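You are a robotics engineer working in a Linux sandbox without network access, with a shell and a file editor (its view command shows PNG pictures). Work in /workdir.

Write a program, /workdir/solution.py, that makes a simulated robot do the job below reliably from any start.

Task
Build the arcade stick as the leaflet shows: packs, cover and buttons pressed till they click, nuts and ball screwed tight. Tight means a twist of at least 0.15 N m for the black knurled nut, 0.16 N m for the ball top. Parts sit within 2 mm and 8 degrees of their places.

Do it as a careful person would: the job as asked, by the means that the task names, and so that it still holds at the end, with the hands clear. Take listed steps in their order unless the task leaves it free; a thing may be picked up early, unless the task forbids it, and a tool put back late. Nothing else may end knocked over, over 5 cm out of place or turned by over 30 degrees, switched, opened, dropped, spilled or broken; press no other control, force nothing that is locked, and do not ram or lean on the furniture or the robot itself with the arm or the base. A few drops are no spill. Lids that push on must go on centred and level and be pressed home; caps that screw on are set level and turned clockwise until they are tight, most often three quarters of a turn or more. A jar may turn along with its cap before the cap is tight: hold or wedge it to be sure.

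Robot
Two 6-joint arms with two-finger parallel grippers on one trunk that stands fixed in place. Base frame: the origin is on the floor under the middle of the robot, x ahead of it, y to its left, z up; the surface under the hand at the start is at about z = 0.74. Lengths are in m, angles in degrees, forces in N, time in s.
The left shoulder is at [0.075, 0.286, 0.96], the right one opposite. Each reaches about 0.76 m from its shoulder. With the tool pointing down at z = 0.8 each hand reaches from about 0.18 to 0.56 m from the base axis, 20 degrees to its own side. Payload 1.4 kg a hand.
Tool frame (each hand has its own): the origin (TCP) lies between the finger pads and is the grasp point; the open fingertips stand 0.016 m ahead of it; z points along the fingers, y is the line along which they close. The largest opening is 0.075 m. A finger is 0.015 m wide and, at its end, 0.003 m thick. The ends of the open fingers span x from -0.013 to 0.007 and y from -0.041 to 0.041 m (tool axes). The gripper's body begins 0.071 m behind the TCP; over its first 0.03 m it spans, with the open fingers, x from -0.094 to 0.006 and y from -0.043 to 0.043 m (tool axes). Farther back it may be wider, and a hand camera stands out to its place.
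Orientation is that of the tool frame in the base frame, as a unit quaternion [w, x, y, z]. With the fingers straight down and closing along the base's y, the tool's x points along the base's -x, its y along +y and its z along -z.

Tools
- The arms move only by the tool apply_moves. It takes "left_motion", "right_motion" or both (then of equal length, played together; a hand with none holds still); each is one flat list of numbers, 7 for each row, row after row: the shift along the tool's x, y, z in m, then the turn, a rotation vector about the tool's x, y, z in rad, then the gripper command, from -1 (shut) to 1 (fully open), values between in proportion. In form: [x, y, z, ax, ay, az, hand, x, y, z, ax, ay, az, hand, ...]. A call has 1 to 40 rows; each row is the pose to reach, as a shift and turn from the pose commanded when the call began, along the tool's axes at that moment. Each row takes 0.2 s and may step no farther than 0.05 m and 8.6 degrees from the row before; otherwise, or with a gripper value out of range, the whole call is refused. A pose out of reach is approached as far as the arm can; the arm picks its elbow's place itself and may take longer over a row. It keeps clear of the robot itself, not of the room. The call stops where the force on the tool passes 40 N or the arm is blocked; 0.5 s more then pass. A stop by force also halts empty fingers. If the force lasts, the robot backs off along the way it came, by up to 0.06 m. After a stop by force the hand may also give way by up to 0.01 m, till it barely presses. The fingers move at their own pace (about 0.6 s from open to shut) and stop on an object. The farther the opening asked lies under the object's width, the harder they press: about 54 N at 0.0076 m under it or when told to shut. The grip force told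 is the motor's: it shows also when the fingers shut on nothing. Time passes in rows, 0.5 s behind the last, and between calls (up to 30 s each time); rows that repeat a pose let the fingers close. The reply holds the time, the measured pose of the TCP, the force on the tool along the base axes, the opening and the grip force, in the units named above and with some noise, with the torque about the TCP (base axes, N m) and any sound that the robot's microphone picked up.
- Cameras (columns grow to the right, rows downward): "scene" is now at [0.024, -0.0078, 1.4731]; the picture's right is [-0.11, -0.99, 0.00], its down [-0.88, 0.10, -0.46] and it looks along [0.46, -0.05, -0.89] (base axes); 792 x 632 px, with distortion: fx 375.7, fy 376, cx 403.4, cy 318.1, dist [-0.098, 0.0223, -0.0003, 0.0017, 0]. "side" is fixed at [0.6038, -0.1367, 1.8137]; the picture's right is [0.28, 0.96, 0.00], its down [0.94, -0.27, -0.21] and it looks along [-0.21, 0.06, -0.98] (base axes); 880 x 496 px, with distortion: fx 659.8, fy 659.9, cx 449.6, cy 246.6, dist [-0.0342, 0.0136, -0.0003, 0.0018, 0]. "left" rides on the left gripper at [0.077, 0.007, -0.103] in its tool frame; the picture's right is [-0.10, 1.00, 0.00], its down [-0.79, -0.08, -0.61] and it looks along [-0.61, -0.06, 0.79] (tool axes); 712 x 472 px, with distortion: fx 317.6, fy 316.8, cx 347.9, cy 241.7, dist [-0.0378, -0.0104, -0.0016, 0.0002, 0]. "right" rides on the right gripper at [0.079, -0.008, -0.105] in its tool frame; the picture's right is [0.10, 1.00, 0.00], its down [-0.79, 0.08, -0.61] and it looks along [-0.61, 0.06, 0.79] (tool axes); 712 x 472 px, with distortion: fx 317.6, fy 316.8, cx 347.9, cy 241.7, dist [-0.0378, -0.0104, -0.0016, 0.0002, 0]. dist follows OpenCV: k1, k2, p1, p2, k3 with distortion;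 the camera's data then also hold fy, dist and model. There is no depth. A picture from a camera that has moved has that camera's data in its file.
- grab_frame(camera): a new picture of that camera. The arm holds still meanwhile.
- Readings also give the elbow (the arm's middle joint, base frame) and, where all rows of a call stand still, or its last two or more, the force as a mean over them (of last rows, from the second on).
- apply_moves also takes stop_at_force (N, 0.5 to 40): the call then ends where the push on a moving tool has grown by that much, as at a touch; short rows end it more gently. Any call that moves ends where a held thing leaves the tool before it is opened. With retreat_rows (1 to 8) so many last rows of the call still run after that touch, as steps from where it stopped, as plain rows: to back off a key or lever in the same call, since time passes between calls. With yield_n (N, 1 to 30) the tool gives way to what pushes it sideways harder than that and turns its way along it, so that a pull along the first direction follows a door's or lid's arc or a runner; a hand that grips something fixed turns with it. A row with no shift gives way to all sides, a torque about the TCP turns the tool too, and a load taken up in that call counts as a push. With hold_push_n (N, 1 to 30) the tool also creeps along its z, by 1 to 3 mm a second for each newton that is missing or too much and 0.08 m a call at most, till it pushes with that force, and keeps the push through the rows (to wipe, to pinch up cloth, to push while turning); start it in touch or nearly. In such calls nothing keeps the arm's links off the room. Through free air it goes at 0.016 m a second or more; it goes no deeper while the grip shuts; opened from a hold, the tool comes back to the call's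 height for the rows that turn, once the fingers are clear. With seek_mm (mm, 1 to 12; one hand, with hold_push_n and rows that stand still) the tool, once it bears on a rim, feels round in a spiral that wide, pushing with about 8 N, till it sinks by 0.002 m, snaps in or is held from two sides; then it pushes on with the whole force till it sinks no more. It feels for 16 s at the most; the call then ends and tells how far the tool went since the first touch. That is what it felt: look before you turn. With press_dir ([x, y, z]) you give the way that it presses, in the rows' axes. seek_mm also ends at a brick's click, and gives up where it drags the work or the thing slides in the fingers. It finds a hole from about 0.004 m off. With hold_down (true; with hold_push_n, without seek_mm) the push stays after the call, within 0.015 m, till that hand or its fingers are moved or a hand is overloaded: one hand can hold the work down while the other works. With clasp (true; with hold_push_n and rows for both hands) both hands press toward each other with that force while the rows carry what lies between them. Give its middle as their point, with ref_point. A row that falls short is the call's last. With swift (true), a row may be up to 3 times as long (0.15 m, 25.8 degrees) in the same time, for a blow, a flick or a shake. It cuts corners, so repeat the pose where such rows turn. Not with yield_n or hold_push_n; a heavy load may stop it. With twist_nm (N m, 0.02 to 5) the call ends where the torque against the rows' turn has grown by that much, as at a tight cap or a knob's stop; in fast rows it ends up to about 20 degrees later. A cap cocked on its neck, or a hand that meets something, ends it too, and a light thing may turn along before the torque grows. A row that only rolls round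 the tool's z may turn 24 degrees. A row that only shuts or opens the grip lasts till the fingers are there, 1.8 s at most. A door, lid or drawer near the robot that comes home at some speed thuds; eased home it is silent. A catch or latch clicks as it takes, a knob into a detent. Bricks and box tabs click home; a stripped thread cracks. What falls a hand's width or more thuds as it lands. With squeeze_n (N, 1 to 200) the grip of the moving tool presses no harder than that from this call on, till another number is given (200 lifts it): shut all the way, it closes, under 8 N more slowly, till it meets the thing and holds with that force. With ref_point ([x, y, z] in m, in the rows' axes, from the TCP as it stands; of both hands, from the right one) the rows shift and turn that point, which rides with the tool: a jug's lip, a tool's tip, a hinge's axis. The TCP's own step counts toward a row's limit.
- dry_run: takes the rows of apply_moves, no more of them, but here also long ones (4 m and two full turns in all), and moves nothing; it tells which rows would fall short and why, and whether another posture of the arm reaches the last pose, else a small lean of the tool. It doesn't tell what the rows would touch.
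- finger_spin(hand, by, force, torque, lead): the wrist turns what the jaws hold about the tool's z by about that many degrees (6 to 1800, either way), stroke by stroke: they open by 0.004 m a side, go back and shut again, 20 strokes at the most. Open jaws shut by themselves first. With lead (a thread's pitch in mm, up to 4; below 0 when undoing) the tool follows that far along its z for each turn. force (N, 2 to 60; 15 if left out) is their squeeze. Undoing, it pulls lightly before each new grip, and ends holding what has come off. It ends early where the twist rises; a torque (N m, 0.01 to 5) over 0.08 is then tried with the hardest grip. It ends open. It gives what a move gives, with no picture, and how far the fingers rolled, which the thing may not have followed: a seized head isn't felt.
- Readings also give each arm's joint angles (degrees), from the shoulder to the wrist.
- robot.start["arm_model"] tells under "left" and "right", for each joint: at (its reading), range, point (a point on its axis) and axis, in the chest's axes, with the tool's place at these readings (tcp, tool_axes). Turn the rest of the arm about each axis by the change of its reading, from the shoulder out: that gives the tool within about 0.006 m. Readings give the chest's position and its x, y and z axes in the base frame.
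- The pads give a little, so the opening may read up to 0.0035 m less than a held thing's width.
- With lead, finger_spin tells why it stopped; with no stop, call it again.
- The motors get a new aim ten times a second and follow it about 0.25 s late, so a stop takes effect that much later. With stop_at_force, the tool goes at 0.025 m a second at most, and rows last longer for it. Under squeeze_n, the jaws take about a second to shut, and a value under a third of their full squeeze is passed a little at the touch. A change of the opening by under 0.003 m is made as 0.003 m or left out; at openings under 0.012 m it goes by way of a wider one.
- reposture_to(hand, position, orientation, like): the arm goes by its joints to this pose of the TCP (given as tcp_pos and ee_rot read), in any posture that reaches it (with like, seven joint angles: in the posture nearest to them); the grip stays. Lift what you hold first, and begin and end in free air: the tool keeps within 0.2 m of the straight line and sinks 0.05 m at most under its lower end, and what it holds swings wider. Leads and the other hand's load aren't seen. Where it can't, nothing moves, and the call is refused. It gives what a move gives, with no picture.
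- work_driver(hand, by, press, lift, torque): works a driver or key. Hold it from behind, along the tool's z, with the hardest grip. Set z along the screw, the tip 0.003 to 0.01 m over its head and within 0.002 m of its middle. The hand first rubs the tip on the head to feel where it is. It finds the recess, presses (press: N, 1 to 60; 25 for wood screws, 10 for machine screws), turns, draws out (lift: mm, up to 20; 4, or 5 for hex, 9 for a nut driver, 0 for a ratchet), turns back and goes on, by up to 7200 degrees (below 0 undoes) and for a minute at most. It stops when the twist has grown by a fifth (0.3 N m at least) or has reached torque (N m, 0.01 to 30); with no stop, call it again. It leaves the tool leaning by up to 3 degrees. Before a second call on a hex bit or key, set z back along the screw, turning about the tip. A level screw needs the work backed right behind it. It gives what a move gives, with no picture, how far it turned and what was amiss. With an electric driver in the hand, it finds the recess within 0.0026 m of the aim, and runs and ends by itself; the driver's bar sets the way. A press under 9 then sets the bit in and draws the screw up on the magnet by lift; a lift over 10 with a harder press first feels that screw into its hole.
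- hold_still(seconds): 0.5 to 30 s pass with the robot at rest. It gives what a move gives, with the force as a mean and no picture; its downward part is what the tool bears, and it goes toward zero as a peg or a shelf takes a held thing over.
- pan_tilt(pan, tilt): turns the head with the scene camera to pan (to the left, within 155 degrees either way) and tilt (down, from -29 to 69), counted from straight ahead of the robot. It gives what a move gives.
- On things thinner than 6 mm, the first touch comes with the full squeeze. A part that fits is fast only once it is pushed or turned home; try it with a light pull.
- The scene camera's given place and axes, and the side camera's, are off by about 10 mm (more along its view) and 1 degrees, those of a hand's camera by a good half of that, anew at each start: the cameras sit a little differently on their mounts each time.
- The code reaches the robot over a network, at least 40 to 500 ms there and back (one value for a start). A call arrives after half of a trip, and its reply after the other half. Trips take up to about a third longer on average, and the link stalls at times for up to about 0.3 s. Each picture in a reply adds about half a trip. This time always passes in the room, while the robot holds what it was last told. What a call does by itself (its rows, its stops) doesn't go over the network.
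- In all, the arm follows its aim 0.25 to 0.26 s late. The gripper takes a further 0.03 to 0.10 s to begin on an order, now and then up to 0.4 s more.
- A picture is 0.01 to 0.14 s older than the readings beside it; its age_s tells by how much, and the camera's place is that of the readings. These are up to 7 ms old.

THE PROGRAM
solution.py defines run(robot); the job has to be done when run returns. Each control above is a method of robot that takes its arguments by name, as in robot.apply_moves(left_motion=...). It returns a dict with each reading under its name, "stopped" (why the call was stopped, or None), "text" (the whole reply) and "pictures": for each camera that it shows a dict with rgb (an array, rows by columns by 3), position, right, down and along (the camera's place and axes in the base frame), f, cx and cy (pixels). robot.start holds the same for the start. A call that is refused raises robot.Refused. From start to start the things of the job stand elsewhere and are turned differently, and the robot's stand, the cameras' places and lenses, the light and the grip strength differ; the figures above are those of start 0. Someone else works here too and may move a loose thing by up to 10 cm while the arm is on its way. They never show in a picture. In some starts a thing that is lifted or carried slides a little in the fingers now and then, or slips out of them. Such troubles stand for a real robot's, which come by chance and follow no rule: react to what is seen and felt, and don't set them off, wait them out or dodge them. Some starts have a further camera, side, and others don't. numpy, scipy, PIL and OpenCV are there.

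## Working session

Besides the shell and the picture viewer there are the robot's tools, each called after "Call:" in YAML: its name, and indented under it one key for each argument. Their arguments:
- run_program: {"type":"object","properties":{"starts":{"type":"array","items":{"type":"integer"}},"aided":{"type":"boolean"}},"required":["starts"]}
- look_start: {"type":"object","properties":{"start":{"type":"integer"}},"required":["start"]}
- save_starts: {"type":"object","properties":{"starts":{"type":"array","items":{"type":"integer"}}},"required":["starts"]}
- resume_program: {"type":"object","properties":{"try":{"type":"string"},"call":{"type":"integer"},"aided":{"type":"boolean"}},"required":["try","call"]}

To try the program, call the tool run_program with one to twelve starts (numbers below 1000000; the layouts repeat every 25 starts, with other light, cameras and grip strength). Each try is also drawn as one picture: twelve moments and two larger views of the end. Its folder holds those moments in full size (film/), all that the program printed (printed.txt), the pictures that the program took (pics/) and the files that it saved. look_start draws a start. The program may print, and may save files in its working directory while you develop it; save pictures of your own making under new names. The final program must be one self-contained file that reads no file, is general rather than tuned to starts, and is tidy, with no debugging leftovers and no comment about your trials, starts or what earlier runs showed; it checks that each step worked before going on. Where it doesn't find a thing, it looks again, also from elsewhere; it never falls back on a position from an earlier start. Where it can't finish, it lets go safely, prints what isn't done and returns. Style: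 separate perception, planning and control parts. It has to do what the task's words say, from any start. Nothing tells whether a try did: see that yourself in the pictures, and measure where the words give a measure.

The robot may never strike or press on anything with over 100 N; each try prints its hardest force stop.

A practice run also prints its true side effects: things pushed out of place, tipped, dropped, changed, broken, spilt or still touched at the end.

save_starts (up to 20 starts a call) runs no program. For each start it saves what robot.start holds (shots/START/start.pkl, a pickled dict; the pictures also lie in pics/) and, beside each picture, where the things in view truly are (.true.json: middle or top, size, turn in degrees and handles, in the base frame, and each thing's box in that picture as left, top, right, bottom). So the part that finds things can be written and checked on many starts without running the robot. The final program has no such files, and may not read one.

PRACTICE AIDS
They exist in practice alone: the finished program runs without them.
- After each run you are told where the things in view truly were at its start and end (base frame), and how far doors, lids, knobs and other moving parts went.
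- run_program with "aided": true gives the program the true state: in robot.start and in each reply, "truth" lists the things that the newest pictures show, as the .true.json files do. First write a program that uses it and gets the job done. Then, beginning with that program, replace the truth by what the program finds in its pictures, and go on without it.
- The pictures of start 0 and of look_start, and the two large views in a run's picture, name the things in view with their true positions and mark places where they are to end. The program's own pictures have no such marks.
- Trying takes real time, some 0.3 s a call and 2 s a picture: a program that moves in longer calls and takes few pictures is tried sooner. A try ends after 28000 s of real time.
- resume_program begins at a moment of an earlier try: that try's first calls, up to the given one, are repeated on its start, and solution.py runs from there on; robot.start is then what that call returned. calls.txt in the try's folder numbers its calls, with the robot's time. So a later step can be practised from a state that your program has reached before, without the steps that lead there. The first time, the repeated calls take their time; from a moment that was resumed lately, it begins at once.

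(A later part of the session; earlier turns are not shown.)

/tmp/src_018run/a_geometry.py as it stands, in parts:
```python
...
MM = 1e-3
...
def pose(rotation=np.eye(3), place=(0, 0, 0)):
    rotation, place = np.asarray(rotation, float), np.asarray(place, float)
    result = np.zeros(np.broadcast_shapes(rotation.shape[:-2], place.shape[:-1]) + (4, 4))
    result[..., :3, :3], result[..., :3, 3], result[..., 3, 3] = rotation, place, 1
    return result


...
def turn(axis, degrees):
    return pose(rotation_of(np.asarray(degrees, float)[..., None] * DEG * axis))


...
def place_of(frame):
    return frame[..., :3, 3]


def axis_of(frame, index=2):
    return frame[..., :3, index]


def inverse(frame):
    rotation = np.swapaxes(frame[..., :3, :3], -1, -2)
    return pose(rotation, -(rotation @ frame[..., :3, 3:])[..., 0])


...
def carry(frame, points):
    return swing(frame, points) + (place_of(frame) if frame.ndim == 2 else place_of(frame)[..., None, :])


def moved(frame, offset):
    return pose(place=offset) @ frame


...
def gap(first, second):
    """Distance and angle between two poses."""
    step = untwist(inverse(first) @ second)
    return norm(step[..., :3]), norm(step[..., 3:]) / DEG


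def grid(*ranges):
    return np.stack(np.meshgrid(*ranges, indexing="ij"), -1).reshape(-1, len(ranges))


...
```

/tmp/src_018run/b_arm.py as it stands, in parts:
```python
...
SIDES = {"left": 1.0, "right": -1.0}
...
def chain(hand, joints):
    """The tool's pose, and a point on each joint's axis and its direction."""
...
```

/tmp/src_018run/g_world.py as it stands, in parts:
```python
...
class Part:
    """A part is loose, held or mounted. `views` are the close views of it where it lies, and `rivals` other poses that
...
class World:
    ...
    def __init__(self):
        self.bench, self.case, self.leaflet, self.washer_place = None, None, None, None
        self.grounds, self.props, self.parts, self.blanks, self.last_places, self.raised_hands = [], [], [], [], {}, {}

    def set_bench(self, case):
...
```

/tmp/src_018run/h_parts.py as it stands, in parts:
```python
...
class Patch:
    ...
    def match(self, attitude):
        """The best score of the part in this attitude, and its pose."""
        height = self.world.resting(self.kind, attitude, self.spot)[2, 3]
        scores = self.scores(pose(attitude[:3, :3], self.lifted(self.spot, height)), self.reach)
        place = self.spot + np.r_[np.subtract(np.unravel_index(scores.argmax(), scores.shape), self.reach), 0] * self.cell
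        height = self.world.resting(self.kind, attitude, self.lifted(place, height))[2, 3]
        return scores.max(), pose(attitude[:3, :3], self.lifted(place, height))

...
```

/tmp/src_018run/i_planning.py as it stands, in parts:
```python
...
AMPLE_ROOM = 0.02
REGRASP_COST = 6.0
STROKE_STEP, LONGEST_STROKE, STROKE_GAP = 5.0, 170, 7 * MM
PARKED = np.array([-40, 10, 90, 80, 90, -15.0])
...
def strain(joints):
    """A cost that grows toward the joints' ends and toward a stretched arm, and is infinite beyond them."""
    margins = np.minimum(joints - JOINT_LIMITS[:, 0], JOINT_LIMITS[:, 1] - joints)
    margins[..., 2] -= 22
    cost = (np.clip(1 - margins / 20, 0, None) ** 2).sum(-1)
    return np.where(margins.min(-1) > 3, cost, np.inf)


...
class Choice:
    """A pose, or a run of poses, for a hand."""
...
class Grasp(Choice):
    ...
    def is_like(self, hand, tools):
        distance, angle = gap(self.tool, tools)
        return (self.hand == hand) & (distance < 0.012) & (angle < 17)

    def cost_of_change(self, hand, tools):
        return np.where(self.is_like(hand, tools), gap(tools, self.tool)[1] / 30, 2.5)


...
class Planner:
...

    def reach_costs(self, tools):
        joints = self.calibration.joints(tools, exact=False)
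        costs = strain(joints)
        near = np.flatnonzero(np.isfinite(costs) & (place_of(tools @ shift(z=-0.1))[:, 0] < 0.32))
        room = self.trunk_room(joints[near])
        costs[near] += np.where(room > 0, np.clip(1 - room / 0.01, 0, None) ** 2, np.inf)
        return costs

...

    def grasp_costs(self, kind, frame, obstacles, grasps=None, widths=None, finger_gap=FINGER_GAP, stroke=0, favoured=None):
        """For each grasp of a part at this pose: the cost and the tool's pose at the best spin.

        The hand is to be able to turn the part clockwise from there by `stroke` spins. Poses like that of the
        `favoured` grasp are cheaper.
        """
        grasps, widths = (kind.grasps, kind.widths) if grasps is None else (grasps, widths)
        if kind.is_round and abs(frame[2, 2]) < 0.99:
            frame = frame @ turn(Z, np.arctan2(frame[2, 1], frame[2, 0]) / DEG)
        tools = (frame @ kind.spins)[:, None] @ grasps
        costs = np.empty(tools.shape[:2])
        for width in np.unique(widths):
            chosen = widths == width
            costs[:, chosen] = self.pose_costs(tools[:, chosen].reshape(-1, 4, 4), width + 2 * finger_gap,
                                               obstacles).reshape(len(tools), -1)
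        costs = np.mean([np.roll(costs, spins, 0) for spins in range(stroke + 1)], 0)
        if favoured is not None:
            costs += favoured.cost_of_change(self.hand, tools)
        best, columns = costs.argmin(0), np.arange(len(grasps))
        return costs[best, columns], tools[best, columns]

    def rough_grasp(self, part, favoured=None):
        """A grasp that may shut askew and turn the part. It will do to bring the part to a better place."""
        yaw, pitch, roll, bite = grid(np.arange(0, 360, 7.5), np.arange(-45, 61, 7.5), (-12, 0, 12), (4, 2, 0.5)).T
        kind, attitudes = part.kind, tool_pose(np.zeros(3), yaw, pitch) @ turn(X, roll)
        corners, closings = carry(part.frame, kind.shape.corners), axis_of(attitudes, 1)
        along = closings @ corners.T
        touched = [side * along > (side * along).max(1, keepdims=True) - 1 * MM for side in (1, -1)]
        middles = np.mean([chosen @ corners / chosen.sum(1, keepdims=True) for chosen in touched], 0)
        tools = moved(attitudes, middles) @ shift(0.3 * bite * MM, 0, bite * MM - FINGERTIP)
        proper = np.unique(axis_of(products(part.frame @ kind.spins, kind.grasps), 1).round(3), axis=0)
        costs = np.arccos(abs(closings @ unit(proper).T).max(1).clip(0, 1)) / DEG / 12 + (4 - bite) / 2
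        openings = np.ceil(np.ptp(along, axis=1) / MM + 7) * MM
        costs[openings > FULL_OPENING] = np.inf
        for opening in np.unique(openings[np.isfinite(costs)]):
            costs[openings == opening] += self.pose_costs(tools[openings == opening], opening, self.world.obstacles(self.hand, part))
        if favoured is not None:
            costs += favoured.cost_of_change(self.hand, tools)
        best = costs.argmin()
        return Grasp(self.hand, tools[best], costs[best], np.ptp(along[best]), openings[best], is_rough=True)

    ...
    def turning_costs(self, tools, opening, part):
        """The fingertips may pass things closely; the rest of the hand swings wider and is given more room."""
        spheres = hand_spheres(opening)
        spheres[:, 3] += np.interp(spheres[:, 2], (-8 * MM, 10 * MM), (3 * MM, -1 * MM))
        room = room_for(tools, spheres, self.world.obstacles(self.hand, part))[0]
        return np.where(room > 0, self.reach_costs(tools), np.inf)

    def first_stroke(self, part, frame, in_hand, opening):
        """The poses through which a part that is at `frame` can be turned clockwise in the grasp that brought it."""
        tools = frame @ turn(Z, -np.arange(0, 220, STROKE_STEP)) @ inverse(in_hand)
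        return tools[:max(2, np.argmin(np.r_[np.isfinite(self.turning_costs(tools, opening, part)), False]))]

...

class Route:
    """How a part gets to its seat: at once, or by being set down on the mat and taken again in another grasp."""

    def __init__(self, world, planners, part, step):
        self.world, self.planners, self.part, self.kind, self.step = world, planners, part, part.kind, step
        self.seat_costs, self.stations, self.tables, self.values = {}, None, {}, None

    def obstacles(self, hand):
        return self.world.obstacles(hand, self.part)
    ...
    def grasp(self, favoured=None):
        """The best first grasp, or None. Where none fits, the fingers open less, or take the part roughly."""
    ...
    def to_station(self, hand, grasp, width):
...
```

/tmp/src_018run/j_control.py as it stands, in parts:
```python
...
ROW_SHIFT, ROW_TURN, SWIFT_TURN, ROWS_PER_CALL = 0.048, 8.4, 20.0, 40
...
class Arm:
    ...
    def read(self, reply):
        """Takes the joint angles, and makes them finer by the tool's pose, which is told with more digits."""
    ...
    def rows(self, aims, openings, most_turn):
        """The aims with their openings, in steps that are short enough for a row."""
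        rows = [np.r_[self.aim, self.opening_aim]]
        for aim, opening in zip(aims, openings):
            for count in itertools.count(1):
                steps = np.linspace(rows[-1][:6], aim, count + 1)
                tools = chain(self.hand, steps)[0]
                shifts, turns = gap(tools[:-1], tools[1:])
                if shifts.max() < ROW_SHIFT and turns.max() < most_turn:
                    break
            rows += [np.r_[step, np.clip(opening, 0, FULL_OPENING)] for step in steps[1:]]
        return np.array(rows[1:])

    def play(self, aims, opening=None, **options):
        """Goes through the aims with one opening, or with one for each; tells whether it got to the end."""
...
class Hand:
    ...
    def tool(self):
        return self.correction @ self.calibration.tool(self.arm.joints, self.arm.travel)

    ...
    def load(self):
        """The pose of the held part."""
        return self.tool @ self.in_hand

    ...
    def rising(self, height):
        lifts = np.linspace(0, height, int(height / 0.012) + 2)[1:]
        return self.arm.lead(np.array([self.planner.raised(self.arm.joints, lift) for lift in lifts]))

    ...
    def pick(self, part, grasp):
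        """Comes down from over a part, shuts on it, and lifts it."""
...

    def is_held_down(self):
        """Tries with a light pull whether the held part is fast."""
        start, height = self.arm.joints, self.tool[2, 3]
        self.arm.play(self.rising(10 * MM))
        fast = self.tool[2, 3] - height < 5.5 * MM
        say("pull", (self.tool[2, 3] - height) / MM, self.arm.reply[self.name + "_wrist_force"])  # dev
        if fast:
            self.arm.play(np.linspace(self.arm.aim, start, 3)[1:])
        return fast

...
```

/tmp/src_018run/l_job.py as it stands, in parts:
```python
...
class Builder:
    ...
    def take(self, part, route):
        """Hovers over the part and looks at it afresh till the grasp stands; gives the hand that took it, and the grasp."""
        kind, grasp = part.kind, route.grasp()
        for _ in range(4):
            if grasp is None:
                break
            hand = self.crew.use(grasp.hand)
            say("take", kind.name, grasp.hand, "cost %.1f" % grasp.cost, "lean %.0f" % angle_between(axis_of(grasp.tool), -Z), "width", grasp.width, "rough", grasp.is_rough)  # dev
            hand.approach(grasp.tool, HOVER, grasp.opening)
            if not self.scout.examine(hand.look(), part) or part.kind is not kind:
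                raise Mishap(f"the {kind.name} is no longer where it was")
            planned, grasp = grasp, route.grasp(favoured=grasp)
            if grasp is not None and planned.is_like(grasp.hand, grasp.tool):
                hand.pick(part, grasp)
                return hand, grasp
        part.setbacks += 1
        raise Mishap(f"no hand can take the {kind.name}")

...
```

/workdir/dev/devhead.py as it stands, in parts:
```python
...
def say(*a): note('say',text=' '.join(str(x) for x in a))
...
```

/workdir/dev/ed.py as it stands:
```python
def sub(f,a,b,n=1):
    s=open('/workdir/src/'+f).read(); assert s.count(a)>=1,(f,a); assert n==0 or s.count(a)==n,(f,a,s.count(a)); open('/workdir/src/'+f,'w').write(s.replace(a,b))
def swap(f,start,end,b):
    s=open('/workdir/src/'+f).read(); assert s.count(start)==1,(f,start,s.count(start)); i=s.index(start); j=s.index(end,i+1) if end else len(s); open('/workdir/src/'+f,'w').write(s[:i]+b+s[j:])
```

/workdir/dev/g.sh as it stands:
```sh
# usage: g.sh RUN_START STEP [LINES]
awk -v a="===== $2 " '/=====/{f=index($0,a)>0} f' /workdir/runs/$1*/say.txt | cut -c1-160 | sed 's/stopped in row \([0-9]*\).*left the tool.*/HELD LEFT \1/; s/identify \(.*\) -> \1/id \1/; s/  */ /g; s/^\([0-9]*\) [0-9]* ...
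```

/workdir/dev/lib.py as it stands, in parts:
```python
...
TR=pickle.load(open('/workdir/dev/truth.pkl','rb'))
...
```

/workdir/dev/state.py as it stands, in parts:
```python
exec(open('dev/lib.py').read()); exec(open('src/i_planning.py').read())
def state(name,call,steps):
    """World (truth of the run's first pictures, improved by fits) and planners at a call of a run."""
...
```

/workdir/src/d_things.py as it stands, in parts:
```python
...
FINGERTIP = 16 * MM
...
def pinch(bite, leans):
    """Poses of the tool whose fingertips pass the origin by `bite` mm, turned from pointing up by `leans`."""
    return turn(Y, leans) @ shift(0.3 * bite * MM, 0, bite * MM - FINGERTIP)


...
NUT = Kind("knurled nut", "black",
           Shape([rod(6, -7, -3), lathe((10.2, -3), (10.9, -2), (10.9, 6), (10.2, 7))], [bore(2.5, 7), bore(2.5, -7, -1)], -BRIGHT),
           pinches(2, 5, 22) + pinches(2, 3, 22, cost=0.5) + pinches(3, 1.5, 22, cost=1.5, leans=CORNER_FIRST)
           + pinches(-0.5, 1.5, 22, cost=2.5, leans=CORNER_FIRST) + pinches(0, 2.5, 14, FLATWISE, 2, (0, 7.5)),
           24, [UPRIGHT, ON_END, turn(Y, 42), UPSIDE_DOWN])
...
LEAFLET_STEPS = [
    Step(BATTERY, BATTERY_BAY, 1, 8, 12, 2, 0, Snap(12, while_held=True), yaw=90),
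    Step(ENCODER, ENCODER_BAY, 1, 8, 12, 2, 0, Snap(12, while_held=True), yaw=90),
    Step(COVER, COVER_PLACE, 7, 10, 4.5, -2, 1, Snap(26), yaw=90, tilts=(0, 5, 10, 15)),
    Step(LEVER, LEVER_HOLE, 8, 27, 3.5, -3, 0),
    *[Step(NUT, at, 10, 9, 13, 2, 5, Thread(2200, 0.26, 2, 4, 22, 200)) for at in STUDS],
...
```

```bash
cd /workdir; cat > /tmp/e1.py <<'EOF'
exec(open('dev/ed.py').read())
P='i_planning.py'
sub(P,'REGRASP_COST = 6.0\n','REGRASP_COST, FAILURE_COST = 6.0, 4.0\nSTRETCHED_ELBOW = 43\n')
sub(P,'''    def reach_costs(self, tools):
        joints = self.calibration.joints(tools, exact=False)
        costs = strain(joints)
''','''    def reach_costs(self, tools):
        joints = self.calibration.joints(tools, exact=False)
        costs = strain(joints) + np.nan_to_num(np.clip((STRETCHED_ELBOW + 12 - joints[:, 2]) / 25, 0, None)) ** 2
''')
sub(P,'''    def grasp_costs(self, kind,''','''    def preference(self, tools, favoured):
        """Poses like those of grasps that have failed cost more, and those like the favoured grasp less."""
        costs = sum(FAILURE_COST * grasp.is_like(self.hand, tools) for grasp in self.world.failed_grasps)
        return costs if favoured is None else costs + favoured.cost_of_change(self.hand, tools)

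    def grasp_costs(self, kind,''')
sub(P,'''        The hand is to be able to turn the part clockwise from there by `stroke` spins. Poses like that of the
        `favoured` grasp are cheaper.
''','''        The hand is to be able to turn the part clockwise from there by `stroke` spins.
''')
sub(P,'''        costs = np.mean([np.roll(costs, spins, 0) for spins in range(stroke + 1)], 0)
        if favoured is not None:
            costs += favoured.cost_of_change(self.hand, tools)
''','''        costs = np.mean([np.roll(costs, spins, 0) for spins in range(stroke + 1)], 0) + self.preference(tools, favoured)
''')
sub(P,'''        if favoured is not None:
            costs += favoured.cost_of_change(self.hand, tools)
        best = costs.argmin()
''','''        costs += self.preference(tools, favoured)
        best = costs.argmin()
''')
sub('g_world.py','''        self.grounds, self.props, self.parts, self.blanks, self.last_places, self.raised_hands = [], [], [], [], {}, {}
''','''        self.grounds, self.props, self.parts, self.blanks, self.failed_grasps = [], [], [], [], []
        self.last_places, self.raised_hands = {}, {}
''')
sub('l_job.py','''                hand.pick(part, grasp)
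                return hand, grasp
''','''                self.world.failed_grasps.append(grasp)
                hand.pick(part, grasp)
                self.world.failed_grasps.clear()
                return hand, grasp
''')
C='j_control.py'
sub(C,'''                if shifts.max() < ROW_SHIFT and turns.max() < most_turn:
''','''                if shifts.max() < ROW_SHIFT and max(turns.max(), 2 * abs(steps[1, 2] - steps[0, 2])) < most_turn:
''')
swap(C,'    def is_held_down(self):','        say("pull"','''    def is_held_down(self):
        """Tries with a light pull whether the held part is fast, and once more if the hand gives only a little."""
        start, height = self.arm.joints, self.tool[2, 3]
        self.arm.play(self.rising(10 * MM))
        if 2.5 * MM < self.tool[2, 3] - height < 7 * MM:
            self.arm.play(self.rising(10 * MM))
        fast = self.tool[2, 3] - height < 7 * MM
''')
EOF
python3 /tmp/e1.py; cat dev/ed.py; sed -n '/def is_held_down/,/def wind/p' src/j_control.py; bash dev/g.sh 018_start364 8 60 | cut -c1-190
```

```text
def sub(f,a,b,n=1):
    s=open('/workdir/src/'+f).read(); assert s.count(a)>=1,(f,a); assert n==0 or s.count(a)==n,(f,a,s.count(a)); open('/workdir/src/'+f,'w').write(s.replace(a,b))
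def swap(f,start,end,b):
    s=open('/workdir/src/'+f).read(); assert s.count(start)==1,(f,start,s.count(start)); i=s.index(start); j=s.index(end,i+1) if end else len(s); open('/workdir/src/'+f,'w').write(s[:i]+b+s[j:])
    def is_held_down(self):
        """Tries with a light pull whether the held part is fast, and once more if the hand gives only a little."""
        start, height = self.arm.joints, self.tool[2, 3]
        self.arm.play(self.rising(10 * MM))
        if 2.5 * MM < self.tool[2, 3] - height < 7 * MM:
            self.arm.play(self.rising(10 * MM))
        fast = self.tool[2, 3] - height < 7 * MM
        say("pull", (self.tool[2, 3] - height) / MM, self.arm.reply[self.name + "_wrist_force"])  # dev
        if fast:
            self.arm.play(np.linspace(self.arm.aim, start, 3)[1:])
        return fast

    def wind(self, tools):
462 ===== 8 ball top cpu 51
464 id ball top views 1 rivals 0 score 1.67 tilt 1 slant 31 [-0.56 0.7 0.01] [398.87 92.77 764.94]
464 bore False 0.03 shown 997 turned 0 tilt 0 [-0.12 0.13 -0.32]
467 id ball top views 2 rivals 0 score 1.66 tilt 4 slant 30 [-0.12 0.25 0.11] [398.75 93.02 765.05]
467 bore False 0.00 shown 1002 turned 0 tilt 0 [-0.12 0.14 0.32]
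468 take ball top right cost 1.0 lean 23 width 0.035 rough False
471 id ball top views 3 rivals 0 score 0.74 tilt 0 slant 44 [-0.77 -1.47 -0.33] [397.98 91.55 764.72]
471 bore False 0.01 shown 997 turned 0 tilt 0 [-1.61 -2.34 -0.98]
472 at grasp [ 0.44 0.7 -0.87 -0.01 -0.27 0.16]
473 gripped 0.0331 51.1 0.035
475 held ball top evidence 0.08 0.70 0.70 support 0.75 34 [ 2.19 0.13 1.02 -0.01 0. -0.01]
478 bore True 1.55 shown 998 turned 1 tilt 76 [-1.93 1.68 0.76]
479 hover cost 0.7 lean 23
482 held ball top evidence 0.57 0.61 0.61 support 0.64 35 [-0.43 -0.1 0.32 -0.01 0. 0. ]
483 lowered to 2.0 [-3.15 -0.48 6.42 -0.73 0.52 0.06] [-0.9, -0.2, 1.3]
485 pull 4.710866603076291 [-1.5, -1.6, 0.3]
488 screw right sweep 140.0 lean 38
492 at grasp [ 3. 0.37 7.04 0.47 -0.77 0.1 ]
494 at grasp [-0.24 1.01 4.79 0.17 -0.56 -0. ]
496 at grasp [ 0.75 0.53 3.13 0.24 -0.54 0.17]
499 MISHAP the fingers missed what they were to turn
501 ===== 8 ball top cpu 53
503 CASE MOVED [ 4.64 4.77 0. 0. 0. -0.18] [ 0.53 2.21 0. 0. 0. -0.64]
505 seated ball top evidence 0.04 support 0.00 48 [0. 0. 0. 0. 0. 0.]
508 seated ball top evidence 0.04 support 0.00 46 [0. 0. 0. 0. 0. 0.]
510 seated ball top evidence 0.04 support 0.00 46 [-0. -0. 4.95 0. 0. -0. ]
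510 NOT SEATED ball top
510 truth []
512 id ball top views 1 rivals 3 score -0.07 tilt 0 slant 35 [ 4.67 -25.02 -33.9 ] [528.17 -12.91 815.1 ]
515 id ball top views 1 rivals 3 score -0.11 tilt 0 slant 36 [-12.04 12.04 -33.9 ] [511.46 24.15 815.1 ]
518 identify ball top -> red button views 1 rivals 2 score 0.80 tilt 85 slant 54 [-15.07 -82.99 -35.2 ] [508.43 -70.88 813.8 ]
521 identify red button -> ball top views 1 rivals 0 score 1.55 tilt 4 slant 33 [ -1.31 -15.59 -10.16] [507.13 -86.47 803.64]
521 bore False 0.02 shown 1001 turned 0 tilt 4 [-0.06 0.13 -0.21]
523 id ball top views 2 rivals 0 score 1.44 tilt 4 slant 49 [ 1.36 -0.86 1.07] [508.49 -87.33 804.71]
523 bore False 0.11 shown 997 turned 0 tilt 4 [ 1.2 0.65 -1.07]
523 take ball top right cost 8.6 lean 4 width 0.035 rough False
526 id ball top views 3 rivals 0 score 1.56 tilt 4 slant 24 [-1.14 -0.24 0.14] [507.35 -87.57 804.85]
526 bore False 0.08 shown 1002 turned 0 tilt 4 [-0.37 0.47 -1.19]
527 at grasp [ 0.79 0.85 2.29 0.14 -0.29 0.13]
529 at grasp [ 0.32 0.23 -1.92 0.04 0.02 0.24]
531 at grasp [ 1.71 1.35 2.16 0.15 -0.32 0.27]
533 gripped 0.0331 51.2 0.035
535 held ball top evidence 0.55 0.63 0.49 support 0.67 29 [ 0.44 -0.05 -0.86 0.01 0. 0.01]
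538 bore True 1.14 shown 999 turned 36 tilt 62 [-1.07 0.39 0.77]
539 hover cost 1.8 lean 36
542 held ball top evidence 0.58 0.61 0.61 support 0.63 39 [-0.37 0.13 0.32 0.01 0. -0.01]
543 lowered to 2.0 [-0.92 1.85 6.08 0.1 0.1 0.18] [-1.2, -0.3, 1.1]
545 pull 7.914727410847755 [5.7, 4.7, 1.0]
546 hover cost 1.8 lean 36
549 held ball top evidence 0.61 0.62 0.61 support 0.65 39 [ 0.23 -0.06 -0.18 -0. 0. -0. ]
550 lowered to 2.0 [0.36 1.15 5.8 0.41 0.16 0.18] [0.1, 0.3, 2.1]
552 pull 10.848092281650734 [0.3, 0.4, -0.9]
553 hover cost 1.8 lean 36
556 held ball top evidence 0.64 0.63 0.62 support 0.66 39 [ 0.04 0.02 0.09 -0.01 0. -0. ]
557 lowered to 2.0 [-0.66 -0.33 5.08 0.11 0.39 -0.13] [-0.3, -1.7, 1.0]
559 pull -9.883080205011385 [-4.4, -6.2, -9.3]
562 screw right sweep 130.0 lean 38
566 at grasp [-0.1 -1.79 -2.89 -0.14 0.29 0.1 ]
568 at grasp [-0.21 -1.23 -5.09 -0.23 0.5 -0.25]
570 at grasp [ 1.89 0.09 2.33 0.14 -0.46 0.05]
```

```bash
cd /workdir; cat > /tmp/t1.py <<'EOF'
exec(open('dev/state.py').read())
r,W,PL=state('018_start364',480,8)
for l in r.L:
    if l['tag']=='play' and l['call'] in (483,484,485,543,544,550,551,557,558,559,572,573,574,575):
        a=l['aims']; print(l['call'],len(a),'elbow aims',a[::max(1,len(a)//10),2].round(0),'end',a[-1,2].round(1),l['joints'][2].round(1))
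for st in (LEAFLET_STEPS[4],LEAFLET_STEPS[5],LEAFLET_STEPS[8]):
  p=Part(st.kind,W.case@st.seat,'mounted'); th=st.fastening; W.parts=[q for q in W.parts if q.state=='loose']+[Part(s.kind,W.case@s.seat,'mounted') for s in LEAFLET_STEPS[:LEAFLET_STEPS.index(st)]]
  for h in SIDES:
    pl=PL[h]; point=place_of(p.frame)+th.height*MM*Z
    for lean in (0,15,-15,22.5,-22.5,30,-30,37.5,-37.5):
        tools = pose(place=point) @ turn(Z, -np.arange(0, 360, 15)) @ pinch(th.bite, 180 - lean)
        j=pl.calibration.joints(tools,exact=False); c=pl.turning_costs(tools,th.width*MM+2*STROKE_GAP,p)
        if np.isfinite(c).any(): print(st.kind.name[:4],h[0],'%5.1f'%lean,' '.join('%3.0f'%e if np.isfinite(k) else '  .' for e,k in zip(j[:,2],c)))
EOF
python3 /tmp/t1.py
```

```text
483 22 elbow aims [49. 48. 48. 48. 48. 49. 49. 49. 50. 50. 50.] end 51.5 49.7
484 18 elbow aims [52. 53. 54. 55. 56. 56. 56. 55. 54. 53. 52. 51. 49. 47. 44. 41. 37. 32.] end 31.8 33.8
485 1 elbow aims [29.] end 29.1 32.7
543 22 elbow aims [74. 73. 73. 73. 73. 73. 74. 74. 74. 74. 74.] end 75.7 74.7
544 21 elbow aims [76. 80. 82. 83. 81. 78. 74. 68. 60. 48. 27.] end 27.1 26.1
550 22 elbow aims [81. 80. 80. 80. 80. 80. 80. 80. 81. 81. 81.] end 82.2 81.3
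551 15 elbow aims [82. 82. 81. 80. 78. 76. 74. 71. 68. 64. 60. 55. 48. 40. 27.] end 26.7 26.3
557 22 elbow aims [81. 80. 80. 80. 80. 80. 80. 81. 81. 81. 81.] end 82.5 81.6
558 15 elbow aims [83. 82. 81. 80. 78. 77. 74. 72. 68. 65. 60. 55. 49. 41. 28.] end 27.7 30.7
559 2 elbow aims [29. 31.] end 30.6 28.8
573 5 elbow aims [41. 42. 42. 42. 42.] end 42.1 42.9
574 11 elbow aims [54. 67. 77. 80. 83. 83. 83. 80. 77. 68. 45.] end 45.4 46.9
knur l -22.5   .   .   .   .   .   .   .   .   .   .   .   .   .   .   .   .   .   .  34   .   .   .   .   .
knur l  30.0  46  53  56   .   .  35   .   .   .   .   .   .   .   .   .   .   .   .   .   .   .   .   .  29
knur l  37.5  63  70   .   .   .  54  29   .   .   .   .   .   .   .   .   .   .   .   .   .   .   .   .  50
knur r  22.5   .   .   .   .   .   .   .   .   .   .   .   .   .   .   .   .   .   .   .   .   .  28  31   .
knur r -22.5   .   .   .   .   .   .  39   .   .   .   .   .   .   .   .   .   .   .   .   .   .   .   .   .
knur r  30.0  50  36   .   .   .   .   .   .   .   .   .   .   .   .   .   .   .   .   .  40   .   .  59  57
knur r  37.5  67  54   .   .   .   .   .   .   .   .   .   .   .   .   .   .   .   .  35  57   .   .   .  73
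knur l   0.0   .   .   .   .   .   .   .   .  32  43  51   .   .   .   .   .   .   .   .  50  42   .   .   .
knur l  15.0  54  56  57  57  56  54  50  46  41  34   .   .   .   .   .   .   .   .   .   .  35  41  47  51
knur l -15.0   .   .   .   .   .   .   .   .   .  46  63   .   .   .   .   .   .   .   .  62   .   .   .   .
knur l  22.5  68  72  74  74  72  68  62  54  43   .   .   .   .   .   .   .   .   .   .   .   .  44  55  63
knur l -22.5   .   .   .   .   .   .   .   .   .  46  68   .   .   .   .   .   .   .   .  65   .   .   .   .
knur l  30.0  80  85  87  87  84  79  71  60   .   .   .   .   .   .   .   .   .   .   .   .   .  46  61  72
knur l -30.0   .   .   .   .   .   .   .   .   .  45  70   .   .   .   .   .   .   .   .  68   .   .   .   .
knur l  37.5  90  96  98  98  95  89  79  65   .   .   .   .   .   .   .   .   .   .   .   .   .  46  66  80
knur l -37.5   .   .   .   .   .   .   .   .   .  42  73   .   .   .   .   .   .   .   .  70   .   .   .   .
knur r   0.0   .   .   .   .  46  54   .   .   .   .   .   .   .   .  55  48  38   .   .   .   .   .   .   .
knur r  15.0  57  54  50  46  40  33   .   .   .   .   .   .   .   .   .  40  45  50  54  57  59  60  60  59
knur r -15.0   .   .   .   .   .  64   .   .   .   .   .   .   .   .  67  51   .   .   .   .   .   .   .   .
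knur r  22.5  71  66  58  48  34   .   .   .   .   .   .   .   .   .   .  31  47  57  65  70  74  76  76  74
knur r -22.5   .   .   .   .   .  68  83   .   .   .   .   .   .   .  71  51   .   .   .   .   .   .   .   .
knur r  30.0  82  75  65  50   .   .   .   .   .   .   .   .   .   .   .   .   .  63  74  81  87  89  89  87
knur r -30.0   .   .   .   .   .  70  88   .   .   .   .   .   .   .  74  50   .   .   .   .   .   .   .   .
knur r  37.5  92  83  70  50   .   .   .   .   .   .   .   .   .   .   .   .   .  67  81  91  97 100 100  98
knur r -37.5   .   .   .   .   .  72  92   .   .   .   .   .   .   .  76  48   .   .   .   .   .   .   .   .
ball l -15.0   .   .   .   .   .   .   .   .   .   .  37   .   .   .   .   .   .   .   .   .   .   .   .   .
ball l  22.5  43  48  51  50  46  39   .   .   .   .   .   .   .   .   .   .   .   .   .   .   .   .   .  32
ball l -22.5   .   .   .   .   .   .   .   .   .   .  47   .   .   .   .   .   .   .  59  31   .   .   .   .
ball l  30.0  61  67  69  68  65  57  44   .   .   .   .   .   .   .   .   .   .   .   .   .   .   .  32  51
ball l -30.0   .   .   .   .   .   .   .   .   .   .  53   .   .   .   .   .   .   .  66  38   .   .   .   .
ball l  37.5  74  80  83  82  78  70  56  27   .   .   .   .   .   .   .   .   .   .   .   .   .   .  44  63
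ball l -37.5   .   .   .   .   .   .   .   .   .   .  58   .   .   .   .   .   .   .  72  42   .   .   .   .
ball r -15.0   .   .   .   .   .   .  52   .   .   .   .   .   .   .  44   .   .   .   .   .   .   .   .   .
ball r  22.5  47  37   .   .   .   .   .   .   .   .   .   .   .   .   .   .   .   .  30  43  50  53  54  52
ball r -22.5   .   .   .   .   .  36  61   .   .   .   .   .   .   .  52   .   .   .   .   .   .   .   .   .
ball r  30.0  64  54  38   .   .   .   .   .   .   .   .   .   .   .   .   .   .   .  48  60  67  71  72  69
ball r -30.0   .   .   .   .   .  41  68   .   .   .   .   .   .   .  58   .   .   .   .   .   .   .   .   .
ball r  37.5  77  66  49   .   .   .   .   .   .   .   .   .   .   .   .   .   .  33  59  72  80  84  85  83
ball r -37.5   .   .   .   .   .  45  74   .   .   .   .   .   .   .  63   .   .   .   .   .   .   .   .   .
```

```bash
cd /workdir; cat > /tmp/t2.py <<'EOF'
exec(open('dev/lib.py').read())
import glob,re
for d in sorted(glob.glob('runs/01[4-8]_*')):
    try: L=pickle.load(open(d+'/log.pkl','rb'))
    except Exception as e: continue
    S=open(d+'/say.txt').read().splitlines(); plays={l['call']:l for l in L if l['tag']=='play'}; out=[]
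    for i,s in enumerate(S):
        m=re.match(r'(\d+) \d+s pull (\S+)',s)
        if m:
            c=int(m[1]); low=[x for x in S[:i] if ' lowered ' in x][-1]; c0=int(low.split()[0]); w=plays.get(c0+1)
            if w is None: continue
            t=chain(w['hand'],w['aims'][:,:6])[0]; sw=gap(t[:-1],t[1:])[1].sum(); z=float(low.split('[')[1].split()[2])
            out.append('%3.0f/e%.0f/z%.0f:%s'%(sw,w['aims'][:,2].min(),z,'%.1f'%float(m[2]) if float(m[2])>2.5 else 'ok'))
    print(d[5:],' '.join(out))
EOF
python3 /tmp/t2.py
```

```text
014_start350 166/e66/z2:ok  56/e90/z7:ok  56/e73/z7:5.5  56/e73/z5:7.6  56/e72/z6:6.2  56/e73/z4:6.2 161/e73/z5:7.0  56/e73/z4:7.3  66/e67/z4:4.7
014_start351 196/e81/z5:11.1  95/e86/z5:10.4  95/e87/z6:10.5 196/e86/z2:ok  75/e116/z3:ok 196/e103/z7:ok
014_start352 141/e61/z5:ok  61/e79/z7:9.3  61/e80/z7:8.7  60/e80/z7:9.4  61/e81/z7:9.1  60/e81/z7:8.1  61/e80/z3:ok  56/e74/z6:ok
014_start353  90/e30/z6:ok 195/e30/z3:ok 104/e29/z6:ok
014_start354 120/e32/z9:ok  55/e49/z3:11.0  55/e50/z7:9.9  55/e50/z7:10.5  56/e50/z3:10.7  55/e51/z3:10.6  55/e50/z8:10.1  55/e50/z2:10.9  56/e51/z6:10.2  55/e50/z3:9.6  56/e52/z6:9.5  55/e52/z6:10.7  55/e52/z6:10.2 141/e48/z8:ok 140/e34/z5:ok
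014_start355  66/e81/z8:10.6  66/e82/z3:ok  66/e109/z7:11.8  65/e109/z7:9.9  96/e101/z7:11.7  80/e105/z5:ok  67/e89/z6:7.8  67/e89/z5:7.6  66/e89/z5:7.9  67/e89/z6:7.8  67/e89/z7:8.2  67/e89/z6:7.8 145/e93/z3:9.8 145/e94/z3:11.5 145/e94/z3:7.9 145/e94/z3:9.6 145/e94/z3:9.2 145/e93/z3:11.1 145/e94/z2:9.4 145/e94/z4:9.1 145/e94/z4:9.0 145/e94/z2:9.2 146/e94/z4:9.9 145/e94/z3:8.7 160/e93/z3:11.1 160/e93/z2:10.9 160/e93/z2:11.5 160/e93/z1:9.6 160/e93/z4:9.1 161/e93/z4:10.6
014_start356 196/e56/z5:ok  81/e92/z6:12.2  81/e92/z6:12.5  75/e104/z1:11.8  75/e105/z2:10.7  75/e104/z0:12.9  75/e104/z2:12.0  81/e93/z1:12.9  80/e94/z3:12.8  80/e94/z1:12.5  81/e94/z1:12.1  80/e95/z2:12.4  81/e94/z-0:12.2  81/e91/z1:12.6  65/e96/z2:10.8  65/e96/z3:11.4  80/e92/z1:11.2  80/e92/z2:13.0  65/e96/z1:13.5  66/e96/z-0:13.0  65/e97/z1:13.0  65/e96/z2:12.6  65/e97/z2:11.5  65/e97/z1:12.8  95/e89/z2:12.1 131/e91/z3:9.1 131/e91/z1:9.4 131/e91/z3:12.0  71/e92/z1:10.0 131/e91/z-1:9.9 131/e91/z-0:10.9 196/e80/z0:9.9 196/e80/z1:11.4 196/e80/z1:11.3 196/e81/z1:10.3 196/e80/z2:10.9 196/e80/z1:10.1 196/e81/z0:11.4 196/e81/z1:11.3 196/e81/z2:12.0 196/e81/z3:10.3 196/e81/z0:10.5 196/e81/z1:10.8 196/e80/z2:12.5 196/e80/z0:8.9 196/e80/z1:10.7 196/e81/z0:10.9 196/e81/z0:10.9 196/e80/z2:9.8
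014_start357  71/e31/z5:ok  46/e44/z7:7.0  45/e46/z4:8.6  45/e45/z7:8.6  45/e46/z3:ok  60/e31/z7:ok
014_start358  66/e31/z6:ok 111/e29/z5:ok  81/e30/z7:ok
014_start359 196/e76/z1:ok 167/e89/z6:ok
014_start360  76/e87/z6:10.7  85/e84/z4:10.9  85/e85/z4:10.3  85/e86/z3:ok  66/e79/z6:ok
014_start361  65/e67/z6:6.5  66/e67/z7:7.4  65/e68/z6:7.7  65/e69/z5:ok  74/e50/z8:ok
016_start351  70/e122/z4:ok 196/e102/z6:ok
017_start351 196/e101/z6:ok
018_start362  10/e59/z8:9.3   5/e67/z7:ok  47/e64/z4:ok 120/e52/z7:ok
018_start363  95/e30/z5:ok  66/e28/z3:ok 167/e89/z6:ok
018_start364  75/e34/z6:ok  90/e31/z4:ok  85/e32/z6:4.7 100/e27/z6:7.9  70/e27/z6:10.8  70/e28/z5:ok
018_start365 196/e56/z3:ok  71/e91/z4:ok  65/e82/z5:ok
018_start366 196/e45/z3:ok  65/e87/z3:ok  60/e70/z5:ok
018_start367 105/e51/z4:ok  61/e68/z4:ok 126/e58/z3:ok
018_start368 161/e80/z4:ok  65/e123/z4:ok 195/e102/z7:ok
018_start369 121/e32/z5:ok  46/e61/z6:ok  70/e53/z6:ok
018_start370  90/e62/z4:ok  61/e94/z5:ok  66/e66/z5:ok
018_start371 115/e29/z5:ok  61/e67/z4:ok 110/e51/z6:ok
018_start372 115/e30/z5:ok  94/e34/z5:ok  86/e50/z6:ok
018_start373  60/e100/z4:ok  81/e97/z5:ok
```

```bash
cd /workdir; cat > /tmp/e2.py <<'EOF'
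exec(open('dev/ed.py').read())
P='i_planning.py'
swap(P,'    def first_stroke(self','class Route:','''    def is_bent(self, tools):
        """Whether the elbow is bent enough for fine work."""
        return np.nan_to_num(self.calibration.joints(tools, exact=False)[:, 2]) > STRETCHED_ELBOW

    def first_stroke(self, part, frame, in_hand, opening):
        """The poses through which a part that is at `frame` can be turned clockwise in the grasp that brought it."""
        tools = frame @ turn(Z, -np.arange(0, 220, STROKE_STEP)) @ inverse(in_hand)
        usable = np.isfinite(self.turning_costs(tools, opening, part)) & self.is_bent(tools)
        return tools[:max(2, np.argmin(np.r_[usable, False]))]

    def best_stroke(self, part, thread):
        """The poses of a clockwise sweep of the fingers round a mounted part, where there is most room for it."""
        best, point = Choice(self.hand, None, np.inf), place_of(part.frame) + thread.height * MM * Z
        for lean in (0, 7.5, -7.5, 15, -15, 22.5, -22.5, 30, -30, 37.5):
            tools = pose(place=point) @ turn(Z, -np.arange(0, 720, STROKE_STEP)) @ pinch(thread.bite, 180 - lean)
            costs = self.turning_costs(tools, thread.width * MM + 2 * STROKE_GAP, part) + self.reach_costs(moved(tools, 0.025 * Z))
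            for usable, risk in ((np.isfinite(costs) & self.is_bent(tools), 0), (np.isfinite(costs), 6)):
                edges = np.flatnonzero(np.diff(np.r_[False, usable, False])).reshape(-1, 2)
                for start, end in edges[np.diff(edges)[:, 0] > 5]:
                    cost = 1000 / (STROKE_STEP * (end - start - 1)) + costs[start:end].mean() / 2 + abs(lean) / 15 + risk
                    spare = max(0, int(end - start - LONGEST_STROKE / STROKE_STEP) // 2)
                    best = min(best, Choice(self.hand, tools[start + spare:end - spare], cost), key=cost_of)
        return best


''')
EOF
python3 /tmp/e2.py; cat > /tmp/t3.py <<'EOF'
exec(open('dev/state.py').read())
r,W,PL=state('018_start373',195,5)
nut=[p for p in W.parts if p.kind is NUT and p.state=='loose']
for p in nut: print(place_of(p.frame),axis_of(p.frame))
p=min(nut,key=lambda p:p.frame[0,3])
for h in SIDES:
    t0=time.time(); g=PL[h].rough_grasp(p); print(h,g.cost,time.time()-t0)
EOF
python3 /tmp/t3.py; cat dev/t_mc.py
```

```text
[0.24 0.2  0.75] [-0.67 -0.05  0.74]
left inf 0.1205751895904541
right inf 0.06500887870788574
exec(open('dev/t_plan.py').read().split("if __name__")[0])
def follow(W,PL,p,st):
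    txt=''
    for n in range(6):
        R=Route(W,PL,p,st); g=R.grasp()
        if g is None: return txt+'NOGRASP'
        if g.is_rough: txt+='ROUGH '
        G=inverse(p.frame)@g.tool; d=seat=R.to_seat(g.hand,G,g.width)
        if g.is_rough: d=R.to_station(g.hand,G,g.width)
        elif seat.cost>REGRASP_COST: d=min(seat,R.to_station(g.hand,G,g.width),key=cost_of)
        if not np.isfinite(d.cost): return txt+'NODEST'
        txt+=f"{g.hand[0].upper()}{angle_between(axis_of(g.tool),-Z):.0f}>{angle_between(axis_of(d.tool),-Z):.0f} "
        p.frame=d.tool@inverse(G)
        if d is seat: return txt
        p.frame=moved(p.frame,-1.5*MM*Z)
    return txt+'NOEND'
for s in range(25)[int(sys.argv[1])::int(sys.argv[2])]:
    rng=np.random.default_rng(s+100); 
    for trial in range(8):
        W=truth_world(s,rng); PL={h:Planner(W,Calibration(h,shift(.078,0,-.104))) for h in SIDES}
        for pl in PL.values(): pl.calibration.terms[6:]=0
        flip=trial==0
        p=[q for q in W.parts if q.kind is NUT][0] if flip and any(q.kind is NUT for q in W.parts) else W.parts[rng.integers(len(W.parts))]
        if p.kind is WASHER: continue
        for _ in range(200):
            a=rng.uniform(0,6.28); pt=place_of(p.frame)+rng.uniform(.04,.07)*np.array([np.cos(a),np.sin(a),0])
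            fr=W.resting(p.kind,UPSIDE_DOWN if flip and p.kind is NUT else turn(Z,rng.uniform(0,360))@levelled(p.kind,p.frame),pt)
            if inside_by(MAT_AREA,W.on_bench(pt))>.015 and W.inside_case(pt)<0 and room_for(moved(fr,.003*Z)[None],part_spheres(p.kind),W.uprights()+[Obstacle(q.kind.shape,q.frame) for q in W.parts if q is not p])[0][0]>.008: break
        else: continue
        p.frame=fr
        for st in LEAFLET_STEPS:
            if st.kind is p.kind: break
            qs=[q for q in W.parts if q.kind is st.kind and q.state=='loose']
            if qs: qs[0].frame=W.case@st.seat; qs[0].state='mounted'
            else: W.parts.append(Part(st.kind,W.case@st.seat,'mounted'))
        at=(place_of(fr)/MM).round(); txt=follow(W,PL,p,st)
        if flip or 'NO' in txt or 'ROUGH' in txt or txt.count('>')>2: print(s,'flip' if flip else '',p.kind.name,at,txt,flush=True)
```

```bash
cd /workdir; cat > /tmp/e3.py <<'EOF'
exec(open('dev/ed.py').read())
P='i_planning.py'
sub(P,"grid(np.arange(0, 360, 7.5), np.arange(-45, 61, 7.5), (-12, 0, 12), (4, 2, 0.5)).T","grid(np.arange(0, 360, 7.5), np.arange(-45, 61, 5), range(-16, 17, 8), (4, 2, 0.5, -1, -2.5)).T")
EOF
python3 /tmp/e3.py; cat >> /tmp/t3.py <<'EOF'
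R=Route(W,PL,p,LEAFLET_STEPS[5]); t0=time.time(); g=R.grasp(); print(time.time()-t0)
print(g.hand,g.cost,g.width,g.opening,place_of(g.tool),axis_of(g.tool),axis_of(g.tool,1), 'tip', carry(g.tool,FINGERTIP*Z)/MM, 'nut',place_of(p.frame)/MM, 'mat edge',carry(W.bench,np.array([-.176,0,0]))/MM)
G=inverse(p.frame)@g.tool; d=R.to_station(g.hand,G,g.width); print('station',d.cost)
EOF
python3 /tmp/t3.py; python3 - <<'EOF'
exec(open('/workdir/dev/lib.py').read())
for s in (10,23,9,24):
    for t in TR[s]:
        if 'nut' in t['name']: print(s,t['name'],np.round(t['centre'],4),t['tilt'],t['yaw'])
EOF
```

```text
[0.24 0.2  0.75] [-0.67 -0.05  0.74]
left 7.047816985440539 0.5144422054290771
right inf 0.26483631134033203
0.7702474594116211
left 7.047816985440539 0.022400518922451707 0.03 [0.24 0.21 0.77] [-0.22 -0.05 -0.98] [-0.77  0.62  0.14] tip [239.01 205.43 752.97] nut [239.35 204.82 749.18] mat edge [247.93 112.08 798.  ]
station 8.609575999145784
10 black knurled nut [ 0.23 -0.07  0.76] 0 -93.0
10 black knurled nut [0.21 0.04 0.75] 43 129.0
23 black knurled nut [0.26 0.17 0.76] 0 -90.0
23 black knurled nut [0.22 0.2  0.75] 46 -48.0
9 black knurled nut [ 0.23 -0.1   0.76] 0 65.0
9 black knurled nut [0.54 0.26 0.75] 90 -96.0
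24 black knurled nut [0.31 0.07 0.76] 0 37.0
24 black knurled nut [0.26 0.17 0.75] 90 -89.0
```

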